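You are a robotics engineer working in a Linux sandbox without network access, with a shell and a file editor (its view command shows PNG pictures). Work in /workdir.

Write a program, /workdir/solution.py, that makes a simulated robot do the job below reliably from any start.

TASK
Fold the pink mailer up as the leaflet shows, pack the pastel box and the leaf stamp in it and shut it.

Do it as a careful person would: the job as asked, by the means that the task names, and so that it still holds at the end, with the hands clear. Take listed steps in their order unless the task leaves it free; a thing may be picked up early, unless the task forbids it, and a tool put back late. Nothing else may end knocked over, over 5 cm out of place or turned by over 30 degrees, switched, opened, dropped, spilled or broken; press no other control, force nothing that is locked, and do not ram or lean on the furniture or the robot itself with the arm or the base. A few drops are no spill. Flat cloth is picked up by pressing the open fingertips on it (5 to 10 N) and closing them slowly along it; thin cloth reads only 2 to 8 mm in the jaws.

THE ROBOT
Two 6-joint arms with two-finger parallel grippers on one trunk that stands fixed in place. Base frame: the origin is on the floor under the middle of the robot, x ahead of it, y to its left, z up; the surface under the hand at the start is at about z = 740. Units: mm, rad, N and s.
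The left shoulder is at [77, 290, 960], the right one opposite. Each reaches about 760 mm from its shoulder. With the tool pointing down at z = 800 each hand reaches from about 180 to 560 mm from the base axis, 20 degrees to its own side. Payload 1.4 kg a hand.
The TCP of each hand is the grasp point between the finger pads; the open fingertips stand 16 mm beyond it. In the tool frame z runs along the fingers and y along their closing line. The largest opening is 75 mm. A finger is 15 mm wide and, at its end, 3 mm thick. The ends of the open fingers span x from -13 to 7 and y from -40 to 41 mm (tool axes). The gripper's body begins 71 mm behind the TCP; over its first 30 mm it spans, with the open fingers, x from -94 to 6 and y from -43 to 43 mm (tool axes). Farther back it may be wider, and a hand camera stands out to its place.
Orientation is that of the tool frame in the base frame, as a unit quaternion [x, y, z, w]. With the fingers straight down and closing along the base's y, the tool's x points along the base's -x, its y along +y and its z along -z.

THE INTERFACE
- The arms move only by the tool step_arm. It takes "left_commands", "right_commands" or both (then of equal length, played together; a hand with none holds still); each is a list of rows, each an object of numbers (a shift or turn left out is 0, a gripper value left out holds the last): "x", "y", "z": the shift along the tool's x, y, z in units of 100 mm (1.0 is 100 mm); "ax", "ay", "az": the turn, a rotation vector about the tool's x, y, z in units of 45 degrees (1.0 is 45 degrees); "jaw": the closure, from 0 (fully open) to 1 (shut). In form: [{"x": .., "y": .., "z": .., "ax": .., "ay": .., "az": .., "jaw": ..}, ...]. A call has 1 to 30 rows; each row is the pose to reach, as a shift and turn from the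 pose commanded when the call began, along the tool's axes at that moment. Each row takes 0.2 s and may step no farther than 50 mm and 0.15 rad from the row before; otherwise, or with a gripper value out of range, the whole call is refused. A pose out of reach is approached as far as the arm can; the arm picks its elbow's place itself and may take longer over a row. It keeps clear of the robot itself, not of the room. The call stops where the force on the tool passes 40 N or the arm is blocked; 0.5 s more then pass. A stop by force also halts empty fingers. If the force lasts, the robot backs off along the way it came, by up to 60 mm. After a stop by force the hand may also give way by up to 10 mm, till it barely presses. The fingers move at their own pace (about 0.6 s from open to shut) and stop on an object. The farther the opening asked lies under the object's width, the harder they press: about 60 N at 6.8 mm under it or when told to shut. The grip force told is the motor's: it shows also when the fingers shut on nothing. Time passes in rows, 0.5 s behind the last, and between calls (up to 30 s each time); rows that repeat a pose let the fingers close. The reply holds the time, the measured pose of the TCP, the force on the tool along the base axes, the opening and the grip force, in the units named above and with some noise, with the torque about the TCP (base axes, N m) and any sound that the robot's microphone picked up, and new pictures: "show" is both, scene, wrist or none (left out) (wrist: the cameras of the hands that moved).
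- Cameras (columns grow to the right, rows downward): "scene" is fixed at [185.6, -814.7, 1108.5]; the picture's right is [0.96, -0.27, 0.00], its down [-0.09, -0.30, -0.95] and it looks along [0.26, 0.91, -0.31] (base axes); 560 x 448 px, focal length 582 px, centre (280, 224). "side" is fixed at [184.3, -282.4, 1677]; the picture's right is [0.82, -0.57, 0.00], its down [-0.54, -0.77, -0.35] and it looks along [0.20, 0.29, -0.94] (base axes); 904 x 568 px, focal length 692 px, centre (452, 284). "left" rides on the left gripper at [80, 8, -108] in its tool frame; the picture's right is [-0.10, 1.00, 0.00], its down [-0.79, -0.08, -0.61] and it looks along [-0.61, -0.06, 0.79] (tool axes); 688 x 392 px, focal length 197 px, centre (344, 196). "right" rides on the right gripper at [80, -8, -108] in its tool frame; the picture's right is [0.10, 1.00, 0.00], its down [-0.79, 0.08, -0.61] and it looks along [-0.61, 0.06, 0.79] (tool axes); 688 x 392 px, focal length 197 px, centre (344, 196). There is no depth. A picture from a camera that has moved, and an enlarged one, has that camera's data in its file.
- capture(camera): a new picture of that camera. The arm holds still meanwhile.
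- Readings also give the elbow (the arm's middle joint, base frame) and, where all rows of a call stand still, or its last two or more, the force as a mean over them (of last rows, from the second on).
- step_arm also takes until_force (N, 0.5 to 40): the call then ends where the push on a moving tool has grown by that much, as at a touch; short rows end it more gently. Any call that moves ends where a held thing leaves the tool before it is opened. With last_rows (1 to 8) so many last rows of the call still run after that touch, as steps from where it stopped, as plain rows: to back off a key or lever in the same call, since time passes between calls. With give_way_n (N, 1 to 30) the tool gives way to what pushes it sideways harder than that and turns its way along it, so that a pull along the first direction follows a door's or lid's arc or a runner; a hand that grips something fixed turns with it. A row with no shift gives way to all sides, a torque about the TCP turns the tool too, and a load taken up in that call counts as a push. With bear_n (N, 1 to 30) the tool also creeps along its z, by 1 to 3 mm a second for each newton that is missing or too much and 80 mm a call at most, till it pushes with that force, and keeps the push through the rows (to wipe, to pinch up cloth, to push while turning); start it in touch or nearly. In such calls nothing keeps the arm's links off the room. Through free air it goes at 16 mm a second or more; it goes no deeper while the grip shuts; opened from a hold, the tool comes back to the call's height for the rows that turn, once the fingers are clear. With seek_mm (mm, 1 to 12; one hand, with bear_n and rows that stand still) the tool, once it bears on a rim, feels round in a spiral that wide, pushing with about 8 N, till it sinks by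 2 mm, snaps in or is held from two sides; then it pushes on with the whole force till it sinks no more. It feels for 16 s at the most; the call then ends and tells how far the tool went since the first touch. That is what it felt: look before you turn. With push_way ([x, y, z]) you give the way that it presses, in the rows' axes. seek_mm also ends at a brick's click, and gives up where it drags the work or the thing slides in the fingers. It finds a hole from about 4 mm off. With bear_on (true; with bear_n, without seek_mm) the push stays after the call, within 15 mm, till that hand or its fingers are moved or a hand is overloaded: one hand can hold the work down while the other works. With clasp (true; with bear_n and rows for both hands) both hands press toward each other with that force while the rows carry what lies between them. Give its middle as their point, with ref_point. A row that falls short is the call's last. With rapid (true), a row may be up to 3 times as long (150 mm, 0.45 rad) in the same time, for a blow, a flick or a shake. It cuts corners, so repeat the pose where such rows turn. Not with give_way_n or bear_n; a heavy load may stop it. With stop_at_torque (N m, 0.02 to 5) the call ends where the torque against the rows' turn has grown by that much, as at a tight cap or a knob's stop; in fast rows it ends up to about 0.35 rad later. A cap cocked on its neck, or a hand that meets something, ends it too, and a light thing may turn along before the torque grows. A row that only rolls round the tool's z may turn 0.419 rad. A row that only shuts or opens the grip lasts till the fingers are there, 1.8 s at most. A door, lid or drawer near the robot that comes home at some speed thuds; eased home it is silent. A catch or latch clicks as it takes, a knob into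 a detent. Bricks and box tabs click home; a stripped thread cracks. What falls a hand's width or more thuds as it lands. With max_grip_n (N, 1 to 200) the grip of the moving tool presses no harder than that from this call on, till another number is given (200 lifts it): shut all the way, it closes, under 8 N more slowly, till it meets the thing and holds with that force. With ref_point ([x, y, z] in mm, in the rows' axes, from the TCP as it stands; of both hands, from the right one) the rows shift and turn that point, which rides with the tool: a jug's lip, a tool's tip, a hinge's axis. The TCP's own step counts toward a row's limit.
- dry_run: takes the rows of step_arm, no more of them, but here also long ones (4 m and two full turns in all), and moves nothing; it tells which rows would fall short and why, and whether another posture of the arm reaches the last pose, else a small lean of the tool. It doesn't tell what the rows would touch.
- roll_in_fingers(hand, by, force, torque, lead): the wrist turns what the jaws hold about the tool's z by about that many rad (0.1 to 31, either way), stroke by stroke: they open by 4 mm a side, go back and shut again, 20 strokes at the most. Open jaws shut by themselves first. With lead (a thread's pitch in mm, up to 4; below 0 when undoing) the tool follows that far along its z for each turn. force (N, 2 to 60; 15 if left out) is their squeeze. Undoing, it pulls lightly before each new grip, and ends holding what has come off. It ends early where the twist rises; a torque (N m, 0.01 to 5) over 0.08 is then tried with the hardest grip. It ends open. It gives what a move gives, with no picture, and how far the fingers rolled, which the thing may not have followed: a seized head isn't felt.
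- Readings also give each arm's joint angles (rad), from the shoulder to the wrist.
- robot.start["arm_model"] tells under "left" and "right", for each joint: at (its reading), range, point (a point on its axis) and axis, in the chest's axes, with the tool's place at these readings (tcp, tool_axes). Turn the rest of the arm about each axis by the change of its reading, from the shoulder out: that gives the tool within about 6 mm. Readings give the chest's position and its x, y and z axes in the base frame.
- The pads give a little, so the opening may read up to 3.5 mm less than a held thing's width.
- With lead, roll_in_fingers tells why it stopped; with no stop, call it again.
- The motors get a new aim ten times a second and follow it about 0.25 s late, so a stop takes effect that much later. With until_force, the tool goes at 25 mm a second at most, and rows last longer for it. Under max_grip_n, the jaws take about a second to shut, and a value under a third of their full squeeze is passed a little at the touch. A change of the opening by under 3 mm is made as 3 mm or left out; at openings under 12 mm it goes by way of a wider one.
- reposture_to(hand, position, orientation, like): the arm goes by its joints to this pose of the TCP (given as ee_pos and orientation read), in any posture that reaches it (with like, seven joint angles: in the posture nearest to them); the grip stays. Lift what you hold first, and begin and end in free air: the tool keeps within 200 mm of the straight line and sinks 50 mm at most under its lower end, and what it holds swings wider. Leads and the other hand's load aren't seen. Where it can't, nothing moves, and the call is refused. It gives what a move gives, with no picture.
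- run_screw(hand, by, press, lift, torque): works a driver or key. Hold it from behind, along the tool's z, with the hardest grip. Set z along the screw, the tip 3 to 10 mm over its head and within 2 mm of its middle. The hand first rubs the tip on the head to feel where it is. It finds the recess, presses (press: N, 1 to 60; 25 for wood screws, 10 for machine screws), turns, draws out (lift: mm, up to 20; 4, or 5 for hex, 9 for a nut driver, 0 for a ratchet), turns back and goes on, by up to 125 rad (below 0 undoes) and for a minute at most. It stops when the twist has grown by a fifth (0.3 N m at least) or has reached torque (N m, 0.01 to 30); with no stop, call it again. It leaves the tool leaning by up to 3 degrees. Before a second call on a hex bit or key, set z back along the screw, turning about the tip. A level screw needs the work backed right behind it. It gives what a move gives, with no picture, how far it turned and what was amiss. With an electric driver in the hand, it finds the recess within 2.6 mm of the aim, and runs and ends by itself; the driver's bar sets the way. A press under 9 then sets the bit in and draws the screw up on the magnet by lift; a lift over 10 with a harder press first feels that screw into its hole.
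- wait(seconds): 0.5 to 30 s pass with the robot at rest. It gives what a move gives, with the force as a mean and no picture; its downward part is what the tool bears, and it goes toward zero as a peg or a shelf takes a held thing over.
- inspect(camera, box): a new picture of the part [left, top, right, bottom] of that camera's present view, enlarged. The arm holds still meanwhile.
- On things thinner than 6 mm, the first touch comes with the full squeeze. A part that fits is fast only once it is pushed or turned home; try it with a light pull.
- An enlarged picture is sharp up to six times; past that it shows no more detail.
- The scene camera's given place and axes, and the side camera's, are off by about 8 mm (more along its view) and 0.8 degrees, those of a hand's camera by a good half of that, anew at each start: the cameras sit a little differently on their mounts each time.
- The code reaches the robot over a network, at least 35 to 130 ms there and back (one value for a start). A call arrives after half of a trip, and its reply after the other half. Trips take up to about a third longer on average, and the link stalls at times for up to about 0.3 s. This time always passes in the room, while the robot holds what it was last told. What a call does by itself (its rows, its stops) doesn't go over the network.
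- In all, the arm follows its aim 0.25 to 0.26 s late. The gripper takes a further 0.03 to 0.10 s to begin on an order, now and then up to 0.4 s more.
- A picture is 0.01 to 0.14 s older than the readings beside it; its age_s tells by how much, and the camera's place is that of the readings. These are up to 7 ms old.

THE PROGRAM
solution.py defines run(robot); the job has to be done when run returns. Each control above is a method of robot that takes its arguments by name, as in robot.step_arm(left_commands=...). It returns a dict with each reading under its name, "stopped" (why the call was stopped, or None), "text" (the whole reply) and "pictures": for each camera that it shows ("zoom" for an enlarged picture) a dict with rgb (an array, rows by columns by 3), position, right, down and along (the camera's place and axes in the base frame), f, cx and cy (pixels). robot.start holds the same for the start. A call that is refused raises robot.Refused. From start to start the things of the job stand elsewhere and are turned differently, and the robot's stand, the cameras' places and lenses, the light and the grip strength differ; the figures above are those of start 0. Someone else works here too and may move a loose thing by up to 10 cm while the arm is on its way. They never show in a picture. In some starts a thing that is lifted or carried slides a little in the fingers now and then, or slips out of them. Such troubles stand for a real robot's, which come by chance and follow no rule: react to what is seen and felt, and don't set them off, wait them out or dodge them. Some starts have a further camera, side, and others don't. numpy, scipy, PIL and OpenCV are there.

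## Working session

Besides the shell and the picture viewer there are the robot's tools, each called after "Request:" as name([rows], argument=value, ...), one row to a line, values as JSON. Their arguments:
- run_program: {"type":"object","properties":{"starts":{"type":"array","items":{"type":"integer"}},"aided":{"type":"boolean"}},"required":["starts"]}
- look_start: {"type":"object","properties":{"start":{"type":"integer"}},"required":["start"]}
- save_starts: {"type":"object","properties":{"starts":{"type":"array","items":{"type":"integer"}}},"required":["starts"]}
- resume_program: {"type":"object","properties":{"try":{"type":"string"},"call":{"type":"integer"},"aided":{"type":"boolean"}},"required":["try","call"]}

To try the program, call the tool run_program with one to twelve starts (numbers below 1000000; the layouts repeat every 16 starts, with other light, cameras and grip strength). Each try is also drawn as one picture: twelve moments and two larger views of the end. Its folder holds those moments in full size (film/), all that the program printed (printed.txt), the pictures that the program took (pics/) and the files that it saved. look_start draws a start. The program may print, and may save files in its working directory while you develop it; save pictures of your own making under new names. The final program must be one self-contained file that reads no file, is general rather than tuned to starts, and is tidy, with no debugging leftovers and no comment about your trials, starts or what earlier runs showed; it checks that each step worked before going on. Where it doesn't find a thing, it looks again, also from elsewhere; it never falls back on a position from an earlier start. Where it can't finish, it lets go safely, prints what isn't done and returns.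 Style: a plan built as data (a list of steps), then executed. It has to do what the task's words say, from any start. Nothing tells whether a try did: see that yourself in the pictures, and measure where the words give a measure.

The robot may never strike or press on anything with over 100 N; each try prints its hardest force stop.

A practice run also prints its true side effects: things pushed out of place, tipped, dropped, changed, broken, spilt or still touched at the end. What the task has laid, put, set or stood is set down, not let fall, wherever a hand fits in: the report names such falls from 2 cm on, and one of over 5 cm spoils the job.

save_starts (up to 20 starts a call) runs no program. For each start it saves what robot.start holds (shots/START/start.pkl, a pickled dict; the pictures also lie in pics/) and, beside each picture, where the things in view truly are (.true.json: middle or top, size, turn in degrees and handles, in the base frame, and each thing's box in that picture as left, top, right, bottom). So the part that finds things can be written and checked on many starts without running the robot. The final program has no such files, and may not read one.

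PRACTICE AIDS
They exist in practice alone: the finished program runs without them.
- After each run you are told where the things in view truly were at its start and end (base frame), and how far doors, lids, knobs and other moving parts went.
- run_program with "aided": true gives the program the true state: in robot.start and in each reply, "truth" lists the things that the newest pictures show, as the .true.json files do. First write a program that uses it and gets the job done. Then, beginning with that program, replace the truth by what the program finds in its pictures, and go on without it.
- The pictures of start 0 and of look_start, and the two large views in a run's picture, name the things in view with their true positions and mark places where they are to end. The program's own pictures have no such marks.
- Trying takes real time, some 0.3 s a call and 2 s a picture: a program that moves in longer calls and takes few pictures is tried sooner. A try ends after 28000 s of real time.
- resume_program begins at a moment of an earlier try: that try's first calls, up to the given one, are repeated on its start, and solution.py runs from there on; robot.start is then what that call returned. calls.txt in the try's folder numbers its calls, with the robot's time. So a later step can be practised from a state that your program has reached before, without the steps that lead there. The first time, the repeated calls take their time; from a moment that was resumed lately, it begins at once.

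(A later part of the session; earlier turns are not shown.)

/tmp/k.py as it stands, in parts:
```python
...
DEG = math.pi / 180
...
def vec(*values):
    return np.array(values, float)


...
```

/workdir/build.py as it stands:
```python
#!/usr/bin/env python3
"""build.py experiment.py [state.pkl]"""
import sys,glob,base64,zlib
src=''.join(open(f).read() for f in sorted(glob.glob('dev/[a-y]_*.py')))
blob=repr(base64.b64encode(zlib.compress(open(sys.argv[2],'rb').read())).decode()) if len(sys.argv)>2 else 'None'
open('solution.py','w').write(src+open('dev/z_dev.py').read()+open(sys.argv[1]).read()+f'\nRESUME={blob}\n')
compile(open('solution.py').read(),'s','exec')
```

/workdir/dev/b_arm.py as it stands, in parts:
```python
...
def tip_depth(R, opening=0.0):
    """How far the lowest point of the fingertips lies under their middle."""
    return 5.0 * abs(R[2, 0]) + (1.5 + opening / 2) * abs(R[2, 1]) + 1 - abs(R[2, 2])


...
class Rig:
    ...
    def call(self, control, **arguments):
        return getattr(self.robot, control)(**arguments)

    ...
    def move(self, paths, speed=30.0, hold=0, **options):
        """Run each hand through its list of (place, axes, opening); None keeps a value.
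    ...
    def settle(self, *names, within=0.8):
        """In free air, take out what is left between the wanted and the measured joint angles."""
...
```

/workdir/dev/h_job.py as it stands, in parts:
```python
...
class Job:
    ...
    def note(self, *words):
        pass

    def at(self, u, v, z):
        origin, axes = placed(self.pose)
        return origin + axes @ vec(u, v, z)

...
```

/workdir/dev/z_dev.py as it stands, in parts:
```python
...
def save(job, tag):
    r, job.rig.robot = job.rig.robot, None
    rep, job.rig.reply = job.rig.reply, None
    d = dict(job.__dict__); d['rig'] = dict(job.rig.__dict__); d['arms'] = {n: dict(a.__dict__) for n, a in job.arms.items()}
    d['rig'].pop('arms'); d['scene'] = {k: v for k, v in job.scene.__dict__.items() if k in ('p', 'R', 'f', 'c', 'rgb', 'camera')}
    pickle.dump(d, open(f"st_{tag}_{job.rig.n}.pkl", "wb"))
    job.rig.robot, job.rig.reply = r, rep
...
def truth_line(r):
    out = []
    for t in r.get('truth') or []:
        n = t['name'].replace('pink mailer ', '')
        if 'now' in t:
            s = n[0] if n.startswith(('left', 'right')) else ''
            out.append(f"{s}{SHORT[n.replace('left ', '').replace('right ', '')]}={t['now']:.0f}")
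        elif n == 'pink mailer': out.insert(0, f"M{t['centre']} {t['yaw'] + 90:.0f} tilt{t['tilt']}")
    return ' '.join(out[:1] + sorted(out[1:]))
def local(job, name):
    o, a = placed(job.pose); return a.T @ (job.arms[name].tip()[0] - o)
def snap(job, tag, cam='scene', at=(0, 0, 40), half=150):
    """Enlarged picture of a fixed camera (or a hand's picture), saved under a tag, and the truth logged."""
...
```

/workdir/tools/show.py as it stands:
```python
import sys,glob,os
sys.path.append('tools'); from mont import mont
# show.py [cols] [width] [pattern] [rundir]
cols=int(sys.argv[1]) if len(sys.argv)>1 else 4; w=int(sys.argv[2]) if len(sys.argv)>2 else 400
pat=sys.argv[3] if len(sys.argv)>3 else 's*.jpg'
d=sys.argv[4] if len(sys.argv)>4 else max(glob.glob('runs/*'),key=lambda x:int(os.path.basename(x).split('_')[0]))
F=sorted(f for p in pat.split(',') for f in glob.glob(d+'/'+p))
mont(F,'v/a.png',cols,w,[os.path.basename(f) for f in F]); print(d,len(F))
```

View /workdir/v/a.png

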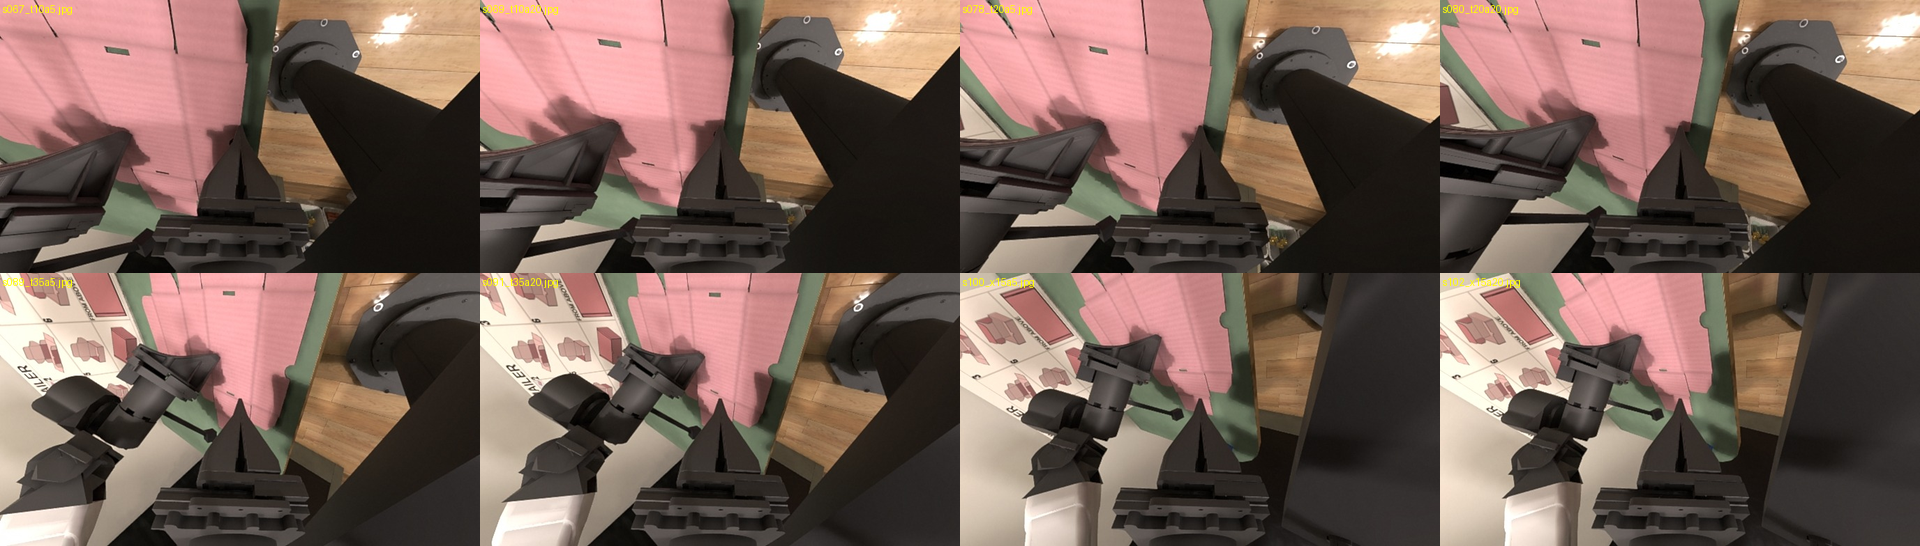

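View /workdir/start0/pics/000_side.png

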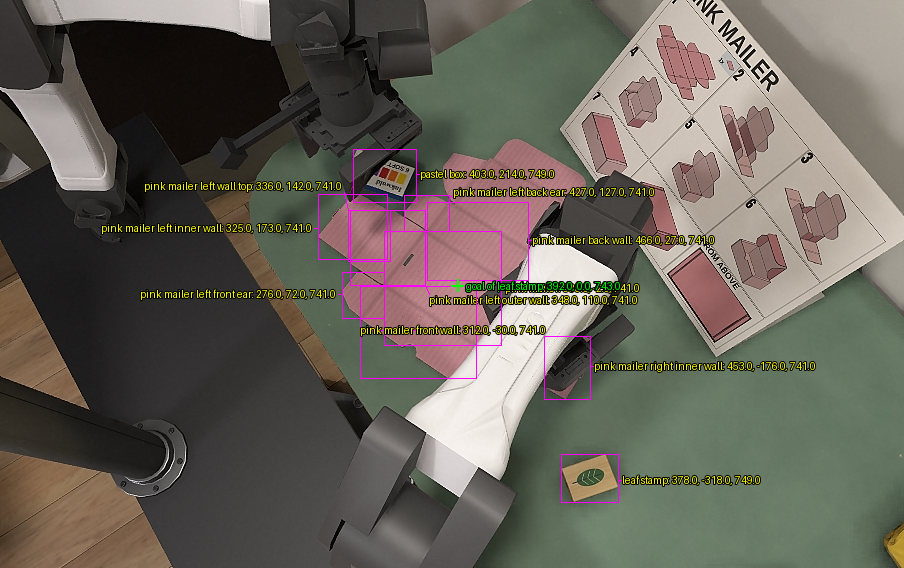

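View /workdir/start0/pics/000_scene.png

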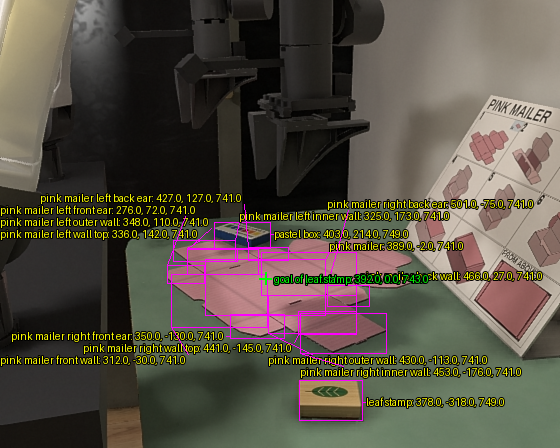

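```bash
cd /workdir && cat > ex/4.py <<'EOF'
def step(job,tag,moves,speed=3,**k):
    r=job.rig.move(moves,speed=speed,**k)
    job.note(tag,truth_line(r),'| L',local(job,'left'),'R',local(job,'right'),'F',job.arms['right'].force)
def zoom(job,tag,name='right',box=(270,130,420,215)):
    r=job.rig.call('inspect',camera=name,box=list(box)); Image.fromarray(r['pictures']['zoom']['rgb']).save(f"s{job.rig.n:03d}_{tag}.jpg",quality=92)
    job.note(tag,truth_line(r))
def experiment(job):
    g=job.rig; at=job.at; T=job.turned
    g.move({'left':[(at(0,20,80),T(0,10,-20),0),(at(0,20,7),None,None)]}); g.settle('left')
    step(job,'hold',{'left':(at(0,20,-18),None,None)},speed=8)
    snap(job,'held')
    for tag,R in (('a',T(0,10,20)),('b',T(0,10,45))):
        d=tip_depth(R)
        g.move({'right':[(at(-25,-228,60),R,0),(at(-25,-228,d+4),R,0)]}); g.settle('right')
        step(job,tag+'down',{'right':(at(-25,-228,d-2),None,None)})
        for v in (-223,-218,-213,-208,-203):
            step(job,f'{tag}v{v}',{'right':(at(-25,v,d-0.5),None,None)})
        zoom(job,tag+'push')
        for z in (1.5,3,5,8,14):
            step(job,f'{tag}z{z}',{'right':(at(-25,-203,d+z),None,None)},speed=2)
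        zoom(job,tag+'up')
        snap(job,tag+'up',at=(0,-150,20),half=100)
        g.move({'right':(at(-25,-235,20),R,0)},speed=10)
EOF
./build.py ex/4.py runs/009_start3/st_cal_53.pkl
```

```text
(no output)
```

Request:
resume_program(try="009_start3", call=53, aided=true)

```text
start 3: the program ran to its end; ended at 133 s after 45 calls; force stops 0; side effects: swap box is still touched; picture: runs/010_start3/film.png
truly, at the start (base frame, mm): pink mailer middle [375.0, -65.0, 741.0], turned -95.0 degrees; pastel box middle [371.0, 290.0, 749.0], turned -29.0 degrees; pink mailer inside top [379.0, -66.0, 743.0], turned -95.0 degrees; leaf stamp middle [412.0, -328.0, 749.0], turned -77.0 degrees; pink mailer right wall top middle [363.0, -218.0, 741.0], turned to -0.0 degrees (shut 90.0, open 0.0); pink mailer right outer wall middle [365.0, -184.0, 741.0], turned to -0.0 degrees (shut 90.0, open 0.0); pink mailer right inner wall middle [360.0, -251.0, 741.0], turned to -0.0 degrees (shut 90.0, open 0.0); pink mailer right front ear middle [286.0, -166.0, 741.0], turned to -0.0 degrees (shut 90.0, open 0.0); pink mailer left front ear middle [303.0, 48.0, 741.0], turned to -0.0 degrees (shut 90.0, open 0.0); pink mailer left inner wall middle [389.0, 120.0, 741.0], turned to -0.0 degrees (shut 90.0, open 0.0); pink mailer left wall top middle [387.0, 87.0, 741.0], turned to -0.0 degrees (shut 90.0, open 0.0); pink mailer left outer wall middle [384.0, 53.0, 741.0], turned to -0.0 degrees (shut 90.0, open 0.0); pink mailer right back ear middle [447.0, -179.0, 741.0], turned to 0.0 degrees (shut 90.0, open 0.0); pink mailer front wall middle [293.0, -59.0, 741.0], turned to 0.0 degrees (shut 90.0, open 0.0); pink mailer left back ear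 middle [463.0, 35.0, 741.0], turned to 0.0 degrees (shut 90.0, open 0.0); pink mailer back wall middle [457.0, -72.0, 741.0], turned to -0.0 degrees (shut 90.0, open 0.0)
truly, at the end (base frame, mm): pink mailer middle [377.0, -69.0, 741.0], turned -94.0 degrees; pastel box middle [371.0, 290.0, 749.0], turned -29.0 degrees; pink mailer inside top [381.0, -70.0, 743.0], turned -94.0 degrees; leaf stamp middle [412.0, -328.0, 749.0], turned -77.0 degrees; pink mailer right inner wall middle [362.0, -255.0, 743.0], turned to 1.0 degrees (shut 90.0, open 0.0); pink mailer front wall middle [295.0, -63.0, 742.0], turned to 0.0 degrees (shut 90.0, open 0.0); pink mailer back wall middle [459.0, -76.0, 741.0], turned to 0.0 degrees (shut 90.0, open 0.0); pink mailer left outer wall middle [386.0, 49.0, 742.0], turned to 0.0 degrees (shut 90.0, open 0.0); pink mailer right wall top middle [365.0, -222.0, 742.0], turned to 0.9 degrees (shut 90.0, open 0.0); pink mailer left front ear middle [305.0, 44.0, 742.0], turned to 0.0 degrees (shut 90.0, open 0.0); pink mailer left back ear middle [465.0, 31.0, 742.0], turned to 0.0 degrees (shut 90.0, open 0.0); pink mailer left wall top middle [388.0, 83.0, 742.0], turned to -0.0 degrees (shut 90.0, open 0.0); pink mailer right outer wall middle [367.0, -188.0, 742.0], turned to 0.4 degrees (shut 90.0, open 0.0); pink mailer right front ear middle [288.0, -170.0, 742.0], turned to 0.0 degrees (shut 90.0, open 0.0); pink mailer right back ear middle [449.0, -183.0, 742.0], turned to 0.0 degrees (shut 90.0, open 0.0); pink mailer left inner wall middle [391.0, 116.0, 742.0], turned to -0.0 degrees (shut 90.0, open 0.0)
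truly, parts that move: pink mailer right wall top turns from 90 (shut) to 0 (open) degrees: -0 at the start, -0 to 1.8 on the way, 0.9 at the end; pink mailer right outer wall turns from 90 (shut) to 0 (open) degrees: -0 at the start, -0 to 3.1 on the way, 0.4 at the end; pink mailer right inner wall turns from 90 (shut) to 0 (open) degrees: -0 at the start, -0 to 1.6 on the way, 1 at the end; pink mailer right front ear turns from 90 (shut) to 0 (open) degrees: -0 at the start, -0 to -0 on the way, 0 at the end; pink mailer left front ear turns from 90 (shut) to 0 (open) degrees: -0 at the start, -0 to -0 on the way, 0 at the end; pink mailer left inner wall turns from 90 (shut) to 0 (open) degrees: -0 at the start, -0 to -0 on the way, -0 at the end; pink mailer left wall top turns from 90 (shut) to 0 (open) degrees: -0 at the start, -0 to -0 on the way, -0 at the end; pink mailer left outer wall turns from 90 (shut) to 0 (open) degrees: -0 at the start, -0 to -0 on the way, 0 at the end
```

```bash
cd /workdir && cut -c1-260 runs/010_start3/log.txt && python3 tools/show.py 4 480
```

```text
[59] hold M[376.0, -69.0, 741.0] -4 tilt0 B=0 F=0 L=0 lbe=0 lfe=0 li=-0 lo=0 lt=-0 rbe=0 rfe=0 ro=0 rt=0 | L [ 1.7 16.7  3.7] R [ -61.1 -272.8  264.7] F [ 0.2  1.4 -2.2]
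[60] held M[376.0, -69.0, 741.0] -4 tilt0 B=0 F=0 L=0 lbe=0 lfe=0 li=-0 lo=0 lt=-0 rbe=0 rfe=0 ro=0 rt=0 | L [ 1.7 16.7  3.7] R [ -61.1 -272.8  264.7]
[66] adown M[376.0, -69.0, 741.0] -4 tilt0 B=0 F=0 lbe=0 lfe=0 li=-0 lo=0 lt=-0 rbe=0 rfe=0 ri=0 ro=0 rt=0 | L [ 2.2 16.6  3.4] R [ -27.1 -228.4    1.3] F [-1.4 -0.2  5.5]
[67] av-223 M[376.0, -69.0, 741.0] -4 tilt0 B=0 F=0 lbe=0 lfe=0 li=-0 lo=0 lt=-0 rbe=0 rfe=0 ri=0 ro=0 rt=0 | L [ 2.2 16.6  3.4] R [ -26.3 -223.7    1.4] F [ 1.2 -1.  -1.2]
[68] av-218 M[376.0, -69.0, 741.0] -4 tilt0 B=0 F=0 lbe=0 lfe=0 li=-0 lo=0 lt=-0 rbe=0 rfe=0 ri=-0 ro=0 rt=-0 | L [ 2.1 16.5  3.4] R [ -25.5 -220.4    1.2] F [-1.  -3.2  3.5]
[69] av-213 M[376.0, -69.0, 741.0] -4 tilt0 B=0 F=0 lbe=0 lfe=0 li=-0 lo=0 lt=-0 rbe=0 rfe=0 ri=-0 ro=0 rt=-0 | L [ 2.1 16.5  3.4] R [ -25.1 -220.2    1.2] F [ 1.  -2.9  0. ]
[70] av-208 M[376.0, -69.0, 741.0] -4 tilt0 B=0 F=0 lbe=0 lfe=0 li=-0 lo=0 lt=-0 rbe=0 rfe=0 ri=-0 ro=0 rt=-0 | L [ 2.1 16.5  3.4] R [ -24.7 -219.8    1.3] F [ 1.4 -5.8  2. ]
[71] av-203 M[376.0, -69.0, 741.0] -4 tilt0 B=0 F=0 lbe=0 lfe=0 li=-0 lo=0 lt=-0 rbe=0 rfe=0 ri=-0 ro=0 rt=-0 | L [ 2.3 16.3  3.5] R [ -25.2 -219.6    1. ] F [-0.2 -6.6  3. ]
[72] apush M[376.0, -69.0, 741.0] -4 tilt0 B=0 F=0 lbe=0 lfe=0 li=-0 lo=0 lt=-0 rbe=0 rfe=0 ri=-0 ro=0 rt=-0
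[73] az1.5 M[376.0, -69.0, 741.0] -4 tilt0 B=0 F=0 lbe=0 lfe=0 li=-0 lo=0 lt=-0 rbe=0 rfe=0 ri=-0 ro=0 rt=-0 | L [ 2.3 16.3  3.5] R [ -24.8 -219.8    0.9] F [-0.9 -5.9  1.7]
[74] az3 M[376.0, -69.0, 741.0] -4 tilt0 B=0 F=0 lbe=0 lfe=0 li=-0 lo=0 lt=-0 rbe=0 rfe=0 ri=-0 ro=0 rt=-0 | L [ 2.3 16.3  3.5] R [ -25.1 -219.8    0.8] F [-0.1 -5.3 -0.6]
[75] az5 M[376.0, -69.0, 741.0] -4 tilt0 B=0 F=0 lbe=0 lfe=0 li=-0 lo=0 lt=-0 rbe=0 rfe=0 ri=-0 ro=0 rt=-0 | L [ 2.1 16.1  3.6] R [ -25.1 -219.8    2.3] F [ 1.  -4.5 -3. ]
[76] az8 M[376.0, -69.0, 741.0] -4 tilt0 B=0 F=0 lbe=0 lfe=0 li=-0 lo=0 lt=-0 rbe=0 rfe=0 ri=0 ro=2 rt=0 | L [ 2.1 16.1  3.6] R [ -25.7 -219.7    4.5] F [-1.7 -4.2 -2.6]
[77] az14 M[376.0, -69.0, 741.0] -4 tilt0 B=0 F=0 lbe=0 lfe=0 li=-0 lo=0 lt=-0 rbe=0 rfe=0 ri=2 ro=3 rt=2 | L [ 2.4 16.4  3.6] R [ -25.3 -219.5   11.7] F [-0.5 -3.2 -2.2]
[78] aup M[376.0, -69.0, 741.0] -4 tilt0 B=0 F=0 lbe=0 lfe=0 li=-0 lo=0 lt=-0 rbe=0 rfe=0 ri=2 ro=3 rt=2
[79] aup M[376.0, -69.0, 741.0] -4 tilt0 B=0 F=0 lbe=0 lfe=0 li=-0 lo=0 lt=-0 rbe=0 rfe=0 ri=2 ro=3 rt=2 | L [ 2.4 16.4  3.6] R [ -25.3 -219.5   11.7]
[84] bdown M[376.0, -69.0, 741.0] -4 tilt0 B=0 F=0 lbe=0 lfe=0 li=-0 lo=0 lt=-0 rbe=0 rfe=0 ri=1 ro=0 rt=1 | L [ 2.2 16.2  3.7] R [ -27.4 -226.7    2.4] F [-3.   1.   5.3]
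[85] bv-223 M[377.0, -69.0, 741.0] -4 tilt0 B=0 F=0 lbe=0 lfe=0 li=-0 lo=0 lt=-0 rbe=0 rfe=0 ri=1 ro=0 rt=1 | L [ 1.9 15.9  3.8] R [ -25.1 -222.5    2.7] F [ 3.2 -4.1 -3.5]
[86] bv-218 M[377.0, -69.0, 741.0] -4 tilt0 B=0 F=0 lbe=0 lfe=0 li=-0 lo=0 lt=-0 rbe=0 rfe=0 ri=1 ro=0 rt=1 | L [ 1.9 15.9  3.8] R [ -23.8 -220.4    2.4] F [ 1.  -5.1 -1. ]
[87] bv-213 M[377.0, -69.0, 741.0] -4 tilt0 B=0 F=0 lbe=0 lfe=0 li=-0 lo=0 lt=-0 rbe=0 rfe=0 ri=1 ro=0 rt=1 | L [ 2.1 15.7  3.5] R [ -23.9 -219.7    2.3] F [-0.3 -7.8  0.4]
[88] bv-208 M[377.0, -69.0, 741.0] -4 tilt0 B=0 F=0 lbe=0 lfe=0 li=-0 lo=0 lt=-0 rbe=0 rfe=0 ri=1 ro=0 rt=1 | L [ 2.1 15.7  3.5] R [ -23.4 -219.6    2.1] F [ -0.2 -10.5   3.2]
[89] bv-203 M[377.0, -69.0, 741.0] -4 tilt0 B=0 F=0 lbe=0 lfe=0 li=-0 lo=0 lt=-0 rbe=0 rfe=0 ri=1 ro=0 rt=1 | L [ 2.1 15.7  3.5] R [ -23.2 -219.1    2. ] F [ -1.1 -13.8   4.5]
[90] bpush M[377.0, -69.0, 741.0] -4 tilt0 B=0 F=0 lbe=0 lfe=0 li=-0 lo=0 lt=-0 rbe=0 rfe=0 ri=1 ro=0 rt=1
[91] bz1.5 M[377.0, -69.0, 741.0] -4 tilt0 B=0 F=0 lbe=0 lfe=0 li=-0 lo=0 lt=-0 rbe=0 rfe=0 ri=1 ro=0 rt=1 | L [ 2.1 15.7  3.5] R [ -23.9 -219.1    1.9] F [ -0.5 -11.4   0.7]
[92] bz3 M[377.0, -69.0, 741.0] -4 tilt0 B=0 F=0 lbe=0 lfe=0 li=-0 lo=0 lt=-0 rbe=0 rfe=0 ri=1 ro=0 rt=1 | L [ 2.1 15.7  3.5] R [ -23.5 -219.5    2.1] F [  1.4 -11.5   0.3]
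[93] bz5 M[377.0, -69.0, 741.0] -4 tilt0 B=0 F=0 lbe=0 lfe=0 li=-0 lo=0 lt=-0 rbe=0 rfe=0 ri=1 ro=0 rt=1 | L [ 2.1 15.7  3.5] R [ -23.4 -218.9    2.2] F [  0.2 -10.1   0. ]
[94] bz8 M[377.0, -69.0, 741.0] -4 tilt0 B=0 F=0 lbe=0 lfe=0 li=-0 lo=0 lt=-0 rbe=0 rfe=0 ri=1 ro=0 rt=1 | L [ 2.1 15.7  3.5] R [ -24.  -219.1    2.8] F [-0.7 -6.9 -2. ]
[95] bz14 M[377.0, -69.0, 741.0] -4 tilt0 B=0 F=0 lbe=0 lfe=0 li=-0 lo=0 lt=-0 rbe=0 rfe=0 ri=1 ro=2 rt=1 | L [ 2.1 15.7  3.5] R [ -23.6 -218.8    6.9] F [-1.3 -6.8 -2.7]
[96] bup M[377.0, -69.0, 741.0] -4 tilt0 B=0 F=0 lbe=0 lfe=0 li=-0 lo=0 lt=-0 rbe=0 rfe=0 ri=1 ro=2 rt=1
[97] bup M[377.0, -69.0, 741.0] -4 tilt0 B=0 F=0 lbe=0 lfe=0 li=-0 lo=0 lt=-0 rbe=0 rfe=0 ri=1 ro=2 rt=1 | L [ 2.1 15.7  3.5] R [ -23.6 -218.8    6.9]
runs/010_start3 7
```

View /workdir/v/a.png

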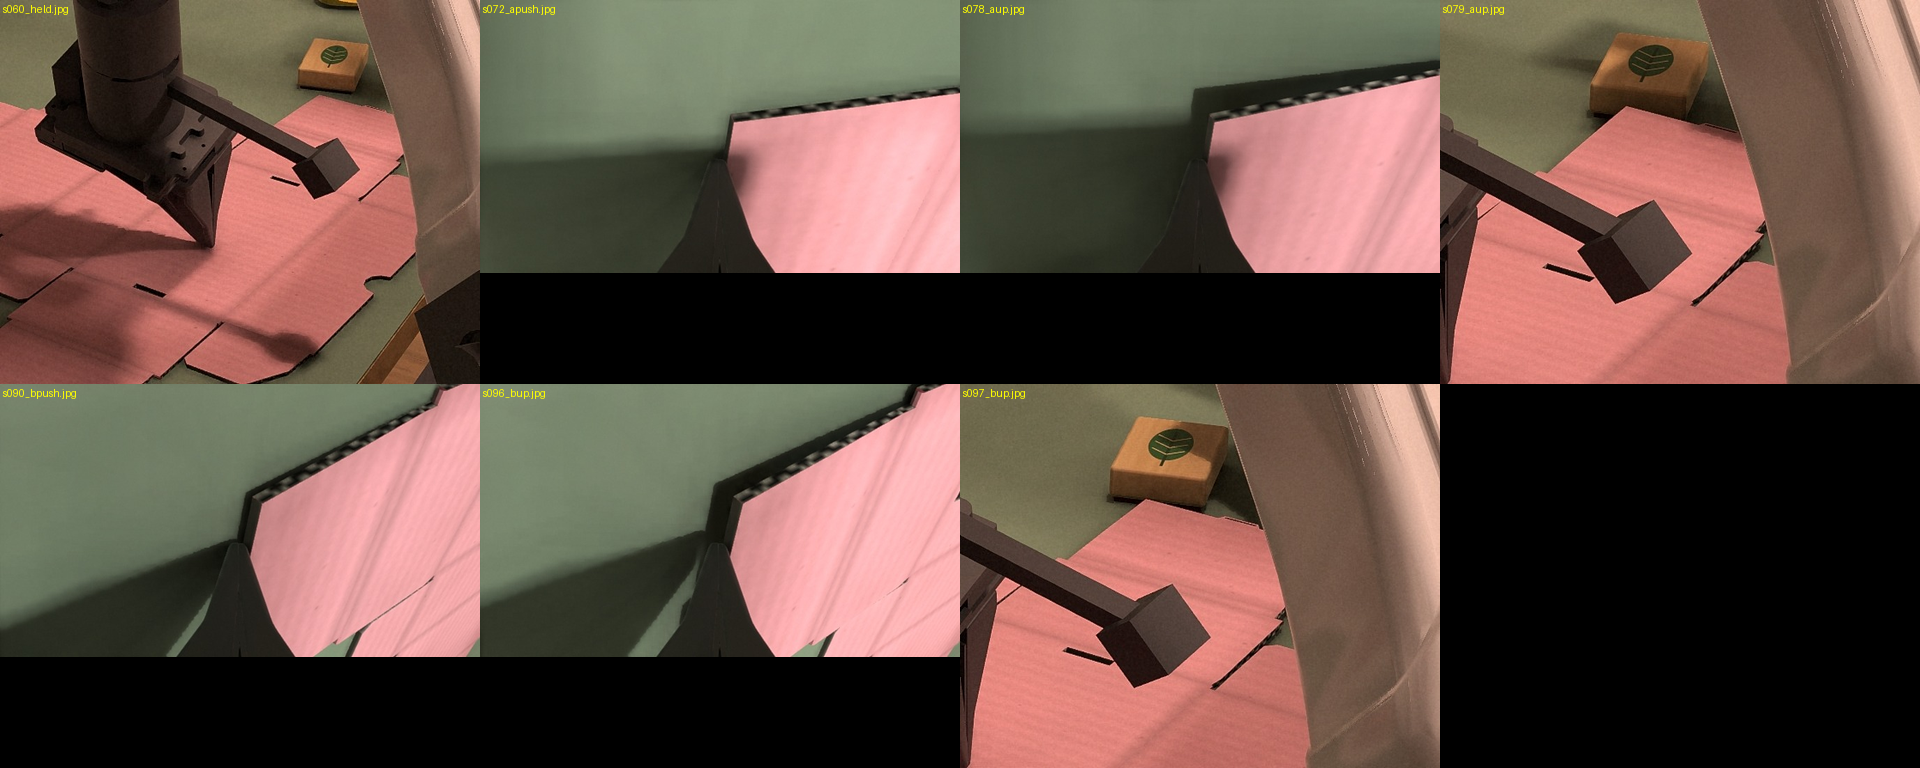

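```bash
cd /workdir && cat >> dev/z_dev.py <<'EOF'
def step(job,tag,moves,speed=3,**k):
    r=job.rig.move(moves,speed=speed,**k)
    job.note(tag,truth_line(r),'| L',local(job,'left'),'R',local(job,'right'),*[job.arms[n].force for n in moves], r.get('sound') or '')
    return r
def zoom(job,tag,name='right',box=(270,130,420,215)):
    r=job.rig.call('inspect',camera=name,box=list(box)); Image.fromarray(r['pictures']['zoom']['rgb']).save(f"s{job.rig.n:03d}_{tag}.jpg",quality=92)
EOF
sed -i "s/        if 'now' in t:/        if 'now' in t:\n            if abs(t['now']) < 0.5: continue/" dev/z_dev.py
cat > ex/5.py <<'EOF'
def experiment(job):
    g=job.rig; at=job.at; T=job.turned
    g.move({'left':[(at(0,50,80),T(0,10,-20),0),(at(0,50,7),None,None)]}); g.settle('left')
    step(job,'hold',{'left':(at(0,50,-18),None,None)},speed=8)
    R=T(0,10,35); d=tip_depth(R)
    def arc(a,r): return at(-15,-88.3-r*math.cos(a*DEG)-4,1.5+r*math.sin(a*DEG))
    g.move({'right':[(at(-15,-228,60),R,0),(at(-15,-228,d+4),R,0)]}); g.settle('right')
    step(job,'down',{'right':(at(-15,-228,d-2),None,None)})
    step(job,'push',{'right':(at(-15,-203,d-0.5),None,None)},speed=5)
    for a in (5,10,15,20,25,30):
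        step(job,f'a{a}',{'right':(arc(a,113),None,None)},speed=5)
    snap(job,'a30',at=(0,-150,40),half=130)
    step(job,'off',{'right':(arc(30,150),None,None)},speed=10)
    r=g.call('wait',seconds=5); job.note('wait',truth_line(r))
    R=T(0,10,55)
    g.move({'right':[(at(-15,-240,8),R,0)]},speed=20)
    step(job,'under',{'right':(at(-15,-195,8),None,None)},speed=10)
    for a,r in ((30,108),(45,105),(60,100),(75,95)):
        step(job,f'b{a}',{'right':(arc(a,r),None,None)},speed=10)
        step(job,f'back',{'right':(arc(max(5,a-40),r+5),None,None)},speed=10)
    r=g.call('wait',seconds=10); job.note('wait',truth_line(r))
    snap(job,'b',at=(0,-150,40),half=130)
    save(job,'b')
    for a,r in ((75,95),(90,90),(105,80),(120,70)):
        step(job,f'b{a}',{'right':(arc(a,r),None,None)},speed=10)
        step(job,f'back',{'right':(arc(max(5,a-50),r+5),None,None)},speed=10)
    r=g.call('wait',seconds=20); job.note('wait',truth_line(r),r['text'])
    snap(job,'c',at=(0,-150,40),half=130)
EOF
./build.py ex/5.py runs/009_start3/st_cal_53.pkl
```

```text
(no output)
```

Request:
resume_program(try="009_start3", call=53, aided=true)

```text
start 3: the program ran to its end; ended at 189 s after 42 calls; force stops 0; side effects: swap box is still touched; picture: runs/011_start3/film.png
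truly, at the start (base frame, mm): pink mailer middle [375.0, -65.0, 741.0], turned -95.0 degrees; pastel box middle [371.0, 290.0, 749.0], turned -29.0 degrees; pink mailer inside top [379.0, -66.0, 743.0], turned -95.0 degrees; leaf stamp middle [412.0, -328.0, 749.0], turned -77.0 degrees; pink mailer right wall top middle [363.0, -218.0, 741.0], turned to -0.0 degrees (shut 90.0, open 0.0); pink mailer right outer wall middle [365.0, -184.0, 741.0], turned to -0.0 degrees (shut 90.0, open 0.0); pink mailer right inner wall middle [360.0, -251.0, 741.0], turned to -0.0 degrees (shut 90.0, open 0.0); pink mailer right front ear middle [286.0, -166.0, 741.0], turned to -0.0 degrees (shut 90.0, open 0.0); pink mailer left front ear middle [303.0, 48.0, 741.0], turned to -0.0 degrees (shut 90.0, open 0.0); pink mailer left inner wall middle [389.0, 120.0, 741.0], turned to -0.0 degrees (shut 90.0, open 0.0); pink mailer left wall top middle [387.0, 87.0, 741.0], turned to -0.0 degrees (shut 90.0, open 0.0); pink mailer left outer wall middle [384.0, 53.0, 741.0], turned to -0.0 degrees (shut 90.0, open 0.0); pink mailer right back ear middle [447.0, -179.0, 741.0], turned to 0.0 degrees (shut 90.0, open 0.0); pink mailer front wall middle [293.0, -59.0, 741.0], turned to 0.0 degrees (shut 90.0, open 0.0); pink mailer left back ear middle [463.0, 35.0, 741.0], turned to 0.0 degrees (shut 90.0, open 0.0); pink mailer back wall middle [457.0, -72.0, 741.0], turned to -0.0 degrees (shut 90.0, open 0.0)
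truly, at the end (base frame, mm): pink mailer middle [376.0, -68.0, 741.0], turned -95.0 degrees; pastel box middle [371.0, 290.0, 749.0], turned -29.0 degrees; pink mailer inside top [380.0, -68.0, 743.0], turned -95.0 degrees; leaf stamp middle [412.0, -328.0, 749.0], turned -77.0 degrees; pink mailer left outer wall middle [386.0, 51.0, 742.0], turned to 0.0 degrees (shut 90.0, open 0.0); pink mailer right outer wall middle [367.0, -187.0, 741.0], turned to 0.0 degrees (shut 90.0, open 0.0); pink mailer right wall top middle [364.0, -220.0, 742.0], turned to 0.0 degrees (shut 90.0, open 0.0); pink mailer left back ear middle [465.0, 33.0, 742.0], turned to 0.0 degrees (shut 90.0, open 0.0); pink mailer left front ear middle [304.0, 46.0, 742.0], turned to 0.0 degrees (shut 90.0, open 0.0); pink mailer left wall top middle [388.0, 84.0, 742.0], turned to -0.0 degrees (shut 90.0, open 0.0); pink mailer front wall middle [295.0, -61.0, 742.0], turned to 0.0 degrees (shut 90.0, open 0.0); pink mailer back wall middle [458.0, -74.0, 741.0], turned to 0.0 degrees (shut 90.0, open 0.0); pink mailer right inner wall middle [361.0, -253.0, 742.0], turned to -0.0 degrees (shut 90.0, open 0.0); pink mailer right front ear middle [287.0, -169.0, 742.0], turned to 0.0 degrees (shut 90.0, open 0.0); pink mailer right back ear middle [448.0, -181.0, 742.0], turned to -0.0 degrees (shut 90.0, open 0.0); pink mailer left inner wall middle [391.0, 117.0, 742.0], turned to -0.0 degrees (shut 90.0, open 0.0)
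truly, parts that move: pink mailer right wall top turns from 90 (shut) to 0 (open) degrees: -0 at the start, -0 to -0 on the way, 0 at the end; pink mailer right outer wall turns from 90 (shut) to 0 (open) degrees: -0 at the start, -0 to -0 on the way, 0 at the end; pink mailer right inner wall turns from 90 (shut) to 0 (open) degrees: -0 at the start, -0 to -0 on the way, -0 at the end; pink mailer right front ear turns from 90 (shut) to 0 (open) degrees: -0 at the start, -0 to -0 on the way, 0 at the end; pink mailer left front ear turns from 90 (shut) to 0 (open) degrees: -0 at the start, -0 to -0 on the way, 0 at the end; pink mailer left inner wall turns from 90 (shut) to 0 (open) degrees: -0 at the start, -0 to -0 on the way, -0 at the end; pink mailer left wall top turns from 90 (shut) to 0 (open) degrees: -0 at the start, -0 to -0 on the way, -0 at the end; pink mailer left outer wall turns from 90 (shut) to 0 (open) degrees: -0 at the start, -0 to -0 on the way, 0 at the end
```

```bash
cd /workdir && cut -c1-900 runs/011_start3/log.txt && python3 tools/show.py 3 480
```

```text
[59] hold M[375.0, -65.0, 741.0] -5 tilt0 | L [ 1.  48.2  3.5] R [ -61.1 -272.8  264.7] [-5.3  6.7 12.8] 
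[63] down M[375.0, -66.0, 741.0] -5 tilt0 | L [ 1.  47.3  3.9] R [ -13.3 -229.1    1.6] [-0.8  1.   3.8] 
[64] push M[375.0, -66.0, 741.0] -5 tilt0 | L [ 0.6 47.6  3.1] R [ -11.8 -217.     1.7] [-0.1 -7.9  2.8] 
[65] a5 M[375.0, -66.0, 741.0] -5 tilt0 | L [ 0.6 47.6  3.1] R [ -13.3 -212.4    8.9] [-1.6 -1.3 -2.5] 
[66] a10 M[375.0, -66.0, 741.0] -5 tilt0 | L [ 1.1 48.1  3.1] R [ -13.4 -206.    20.2] [-3.1  0.9 -0.5] 
[67] a15 M[375.0, -66.0, 741.0] -5 tilt0 | L [ 1.4 47.9  3.4] R [ -13.9 -204.3   29. ] [ 2.  -2.  -3.4] 
[68] a20 M[375.0, -66.0, 741.0] -5 tilt0 | L [ 1.4 47.9  3.4] R [ -13.9 -200.5   39.4] [-0.8 -1.5 -2.6] 
[69] a25 M[375.0, -66.0, 741.0] -5 tilt0 | L [ 1.4 47.9  3.4] R [ -13.5 -197.7   48. ] [ 0.8 -1.8 -4.1] 
[70] a30 M[375.0, -66.0, 741.0] -5 tilt0 | L [ 1.4 47.9  3.4] R [ -14.6 -192.2   56.6] [-1.1 -1.  -2.3] 
[71] a30 M[375.0, -66.0, 741.0] -5 tilt0 | L [ 1.4 47.9  3.4] R [ -14.6 -192.2   56.6]
[72] off M[375.0, -66.0, 741.0] -5 tilt0 | L [ 1.2 47.6  3.5] R [ -13.6 -221.7   77. ] [-0.5  0.6 -1.9] 
[73] wait M[375.0, -66.0, 741.0] -5 tilt0
[75] under M[375.0, -66.0, 741.0] -5 tilt0 | L [ 0.8 47.5  3.2] R [ -15.  -195.1    8.1] [ 2.1 -2.6 -3.2] 
[76] b30 M[375.0, -66.0, 741.0] -5 tilt0 | L [ 0.8 47.5  3.2] R [ -15.2 -184.9   55.5] [ 2.4 -2.8 -2.3] 
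[77] back M[375.0, -66.0, 741.0] -5 tilt0 | L [ 1.5 47.   3.7] R [ -13.8 -204.5   11.3] [-2.5  3.3  2.8] 
[78] b45 M[375.0, -66.0, 741.0] -5 tilt0 | L [ 1.5 47.   3.7] R [ -15.4 -166.7   75.2] [ 3.  -3.  -3.7] 
[79] back M[375.0, -66.0, 741.0] -5 tilt0 | L [ 1.7 46.5  3.9] R [ -12.9 -202.2   10. ] [-2.6  2.4  2.8] 
[80] b60 M[375.0, -67.0, 741.0] -5 tilt0 | L [ 1.7 46.5  3.9] R [ -15.4 -141.4   88. ] [ 2.4 -2.3 -2.8] 
[81] back M[375.0, -67.0, 741.0] -5 tilt0 | L [ 1.7 46.5  3.9] R [ -14.6 -191.2   37.4] [-2.5  3.2  2.3] 
[82] b75 M[375.0, -67.0, 741.0] -5 tilt0 | L [ 2.  46.9  3.9] R [ -15.8 -116.7   93.3] [ 0.8 -0.8 -0.6] 
[83] back M[375.0, -67.0, 741.0] -5 tilt0 | L [ 1.8 46.7  4. ] R [ -15.3 -175.1   57.5] [-3.3  5.   2.5] 
[84] wait M[376.0, -67.0, 741.0] -5 tilt0
[85] b M[376.0, -67.0, 741.0] -5 tilt0 | L [ 1.8 46.7  4. ] R [ -15.3 -175.1   57.5]
[86] b75 M[376.0, -67.0, 741.0] -5 tilt0 | L [ 2.2 46.4  3.6] R [ -15.9 -116.8   93.5] [ 5.  -3.1 -2.5] 
[87] back M[376.0, -67.0, 741.0] -5 tilt0 | L [ 1.9 46.2  3.7] R [ -14.4 -183.3   43.8] [-3.3  2.9  1. ] 
[88] b90 M[376.0, -67.0, 741.0] -5 tilt0 | L [ 1.9 46.2  3.7] R [-14.7 -92.4  91.2] [ 3.3 -2.  -1. ] 
[89] back M[376.0, -67.0, 741.0] -5 tilt0 | L [ 1.9 46.2  3.7] R [ -14.3 -165.5   61.1] [-3.7  3.5  2.3] 
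[90] b105 M[376.0, -67.0, 741.0] -5 tilt0 | L [ 2.1 46.   3.8] R [-14.5 -71.9  78.5] [ 2.4 -0.7 -1.5] 
[91] back M[376.0, -67.0, 741.0] -5 tilt0 | L [ 2.1 46.   3.8] R [ -14.6 -141.4   70. ] [-3.   2.3  1.4] 
[92] b120 M[376.0, -67.0, 741.0] -5 tilt0 | L [ 2.1 46.   3.8] R [-15.7 -57.7  62. ] [ 1.4 -3.1  1. ] 
[93] back M[376.0, -67.0, 741.0] -5 tilt0 | L [ 1.9 45.8  3.9] R [ -14.9 -118.    72.3] [-1.2  0.6 -3.4] 
[94] wait M[376.0, -68.0, 741.0] -5 tilt0 t: 188.6
left_ee_pos: [380.1, -16.8, 757.8]
left_orientation: [0.029, 0.978, -0.188, 0.081]
left_ft_force: [-2.7, 4.2, 12.8]
left_mean force: [-2.64, 4.21, 12.96]
left_torque: [0.09, 0.09, -0.03]
left_gripper_width: 0.0
left_gripper_force: 44.0
left_joint angles: [0.648, 0.775, 0.0, 1.731, 0.278, 1.363, 0.627]
left_elbow: [222.8, 176.1, 1149.0]
right_ee_pos: [351.7, -195.3, 820.3]
right_orientation: [0.017, 0.884, 0.453, 0.112]
right_ft_force: [-0.8, 1.5, -1.9]
right_mean force: [-0.41, 1.17, -1.72]
right_torque: [-0.04, -0.04, -0.01]
right_gripper_width: 0.0
right_gripper_force: 44.0
right_joint angles: [-0.112, 0.454, 0.0, 2.293, 0.182, 0.616, 0.037]
right_elbow: [195.1, -315.0, 1197.0]
chest position: [0.0, 0.2, 959.9]
chest axes: [[1.0, 0.0, 0.0002], [0.0, 1.0, -0.0001], [-0.0002, 0.0001, 1.0]]
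[95] c M[376.0, -68.0, 741.0] -5 tilt0 | L [ 1.9 45.8  3.9] R [ -14.9 -118.    72.3]
runs/011_start3 3
```

View /workdir/v/a.png

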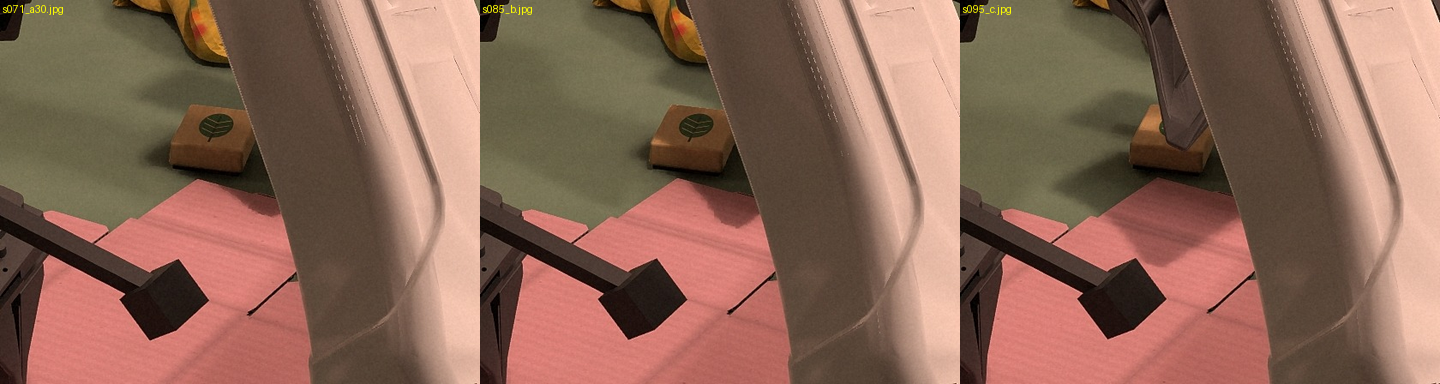

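```bash
cd /workdir && cat > ex/6.py <<'EOF'
def fpose(p,R,op,sgn):
    """pose of the hand whose finger on side sgn (tool y) has its pad's end at p"""
    return p-R@vec(0,sgn*op/2,0),R,op
def experiment(job):
    g=job.rig; at=job.at; T=job.turned
    g.move({'left':[(at(0,50,80),T(0,10,-20),0),(at(0,50,7),None,None)]}); g.settle('left')
    step(job,'hold',{'left':(at(0,50,-18),None,None)},speed=8)
    save(job,'hold')
    R=T(0,0,15); d=0.7; op=50
    P=lambda p,R=R: fpose(p,R,op,-1)
    def arc(a,r): return at(-25,-88.3-r*math.cos(a*DEG),1+r*math.sin(a*DEG))
    g.move({'right':[P(at(-25,-224,60)),P(at(-25,-224,d+4))]}); g.settle('right')
    step(job,'down',{'right':P(at(-25,-224,d-2))})
    step(job,'push',{'right':P(at(-25,-200,d-0.5))},speed=5)
    zoom(job,'push',box=(200,100,400,230))
    for a in (4,8,15,22,30):
        step(job,f'a{a}',{'right':P(arc(a,112),T(0,0,15+a))},speed=2 if a<10 else 4)
    zoom(job,'a30',box=(200,100,400,230))
    step(job,'off',{'right':P(arc(30,150),T(0,0,45))},speed=10)
    r=g.call('wait',seconds=5); job.note('wait',truth_line(r))
    def arc(a,r): return at(-15,-88.3-r*math.cos(a*DEG)-4,1.5+r*math.sin(a*DEG))
    R=T(0,10,55)
    g.move({'right':[(at(-15,-240,70),R,0),(at(-15,-240,8),R,0)]},speed=20)
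    step(job,'under',{'right':(at(-15,-195,8),None,None)},speed=10)
    for a,r in ((30,108),(45,105),(60,100),(75,95)):
        step(job,f'b{a}',{'right':(arc(a,r),None,None)},speed=10)
        step(job,f'back',{'right':(arc(max(5,a-40),r+5),None,None)},speed=10)
    r=g.call('wait',seconds=10); job.note('wait',truth_line(r))
    snap(job,'b',at=(0,-100,40),half=160)
    save(job,'b')
    for a,r in ((75,95),(90,90),(105,80),(120,70)):
        step(job,f'b{a}',{'right':(arc(a,r),None,None)},speed=10)
        step(job,f'back',{'right':(arc(max(5,a-50),r+5),None,None)},speed=10)
    r=g.call('wait',seconds=20); job.note('wait',truth_line(r))
    snap(job,'c',at=(0,-100,40),half=160)
EOF
./build.py ex/6.py runs/009_start3/st_cal_53.pkl
```

```text
(no output)
```

Request:
resume_program(try="009_start3", call=53, aided=true)

```text
start 3: the program ran to its end; ended at 189 s after 40 calls; force stops 0; side effects: swap box is still touched; picture: runs/012_start3/film.png
truly, at the start (base frame, mm): pink mailer middle [375.0, -65.0, 741.0], turned -95.0 degrees; pastel box middle [371.0, 290.0, 749.0], turned -29.0 degrees; pink mailer inside top [379.0, -66.0, 743.0], turned -95.0 degrees; leaf stamp middle [412.0, -328.0, 749.0], turned -77.0 degrees; pink mailer right wall top middle [363.0, -218.0, 741.0], turned to -0.0 degrees (shut 90.0, open 0.0); pink mailer right outer wall middle [365.0, -184.0, 741.0], turned to -0.0 degrees (shut 90.0, open 0.0); pink mailer right inner wall middle [360.0, -251.0, 741.0], turned to -0.0 degrees (shut 90.0, open 0.0); pink mailer right front ear middle [286.0, -166.0, 741.0], turned to -0.0 degrees (shut 90.0, open 0.0); pink mailer left front ear middle [303.0, 48.0, 741.0], turned to -0.0 degrees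 (shut 90.0, open 0.0); pink mailer left inner wall middle [389.0, 120.0, 741.0], turned to -0.0 degrees (shut 90.0, open 0.0); pink mailer left wall top middle [387.0, 87.0, 741.0], turned to -0.0 degrees (shut 90.0, open 0.0); pink mailer left outer wall middle [384.0, 53.0, 741.0], turned to -0.0 degrees (shut 90.0, open 0.0); pink mailer right back ear middle [447.0, -179.0, 741.0], turned to 0.0 degrees (shut 90.0, open 0.0); pink mailer front wall middle [293.0, -59.0, 741.0], turned to 0.0 degrees (shut 90.0, open 0.0); pink mailer left back ear middle [463.0, 35.0, 741.0], turned to 0.0 degrees (shut 90.0, open 0.0); pink mailer back wall middle [457.0, -72.0, 741.0], turned to -0.0 degrees (shut 90.0, open 0.0)
truly, at the end (base frame, mm): pink mailer middle [376.0, -68.0, 741.0], turned -94.0 degrees; pastel box middle [371.0, 290.0, 749.0], turned -29.0 degrees; pink mailer inside top [380.0, -69.0, 743.0], turned -94.0 degrees; leaf stamp middle [412.0, -328.0, 749.0], turned -77.0 degrees; pink mailer left outer wall middle [385.0, 50.0, 742.0], turned to 0.0 degrees (shut 90.0, open 0.0); pink mailer right outer wall middle [367.0, -187.0, 741.0], turned to -0.0 degrees (shut 90.0, open 0.0); pink mailer right wall top middle [364.0, -221.0, 742.0], turned to 0.2 degrees (shut 90.0, open 0.0); pink mailer left front ear middle [304.0, 45.0, 742.0], turned to 0.0 degrees (shut 90.0, open 0.0); pink mailer front wall middle [295.0, -62.0, 742.0], turned to 0.1 degrees (shut 90.0, open 0.0); pink mailer left back ear middle [465.0, 32.0, 742.0], turned to 0.0 degrees (shut 90.0, open 0.0); pink mailer left wall top middle [388.0, 84.0, 742.0], turned to -0.0 degrees (shut 90.0, open 0.0); pink mailer right inner wall middle [362.0, -254.0, 742.0], turned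 to 0.3 degrees (shut 90.0, open 0.0); pink mailer back wall middle [458.0, -75.0, 741.0], turned to 0.0 degrees (shut 90.0, open 0.0); pink mailer right front ear middle [288.0, -169.0, 742.0], turned to -0.0 degrees (shut 90.0, open 0.0); pink mailer right back ear middle [448.0, -182.0, 742.0], turned to -0.0 degrees (shut 90.0, open 0.0); pink mailer left inner wall middle [391.0, 117.0, 742.0], turned to -0.0 degrees (shut 90.0, open 0.0)
truly, parts that move: pink mailer right wall top turns from 90 (shut) to 0 (open) degrees: -0 at the start, -0 to 2.9 on the way, 0.2 at the end; pink mailer right outer wall turns from 90 (shut) to 0 (open) degrees: -0 at the start, -0 to 3.8 on the way, -0 at the end; pink mailer right inner wall turns from 90 (shut) to 0 (open) degrees: -0 at the start, -0 to 2.6 on the way, 0.3 at the end; pink mailer right front ear turns from 90 (shut) to 0 (open) degrees: -0 at the start, -0 to -0 on the way, -0 at the end; pink mailer left front ear turns from 90 (shut) to 0 (open) degrees: -0 at the start, -0 to -0 on the way, 0 at the end; pink mailer left inner wall turns from 90 (shut) to 0 (open) degrees: -0 at the start, -0 to -0 on the way, -0 at the end; pink mailer left wall top turns from 90 (shut) to 0 (open) degrees: -0 at the start, -0 to -0 on the way, -0 at the end; pink mailer left outer wall turns from 90 (shut) to 0 (open) degrees: -0 at the start, -0 to -0 on the way, 0 at the end
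```

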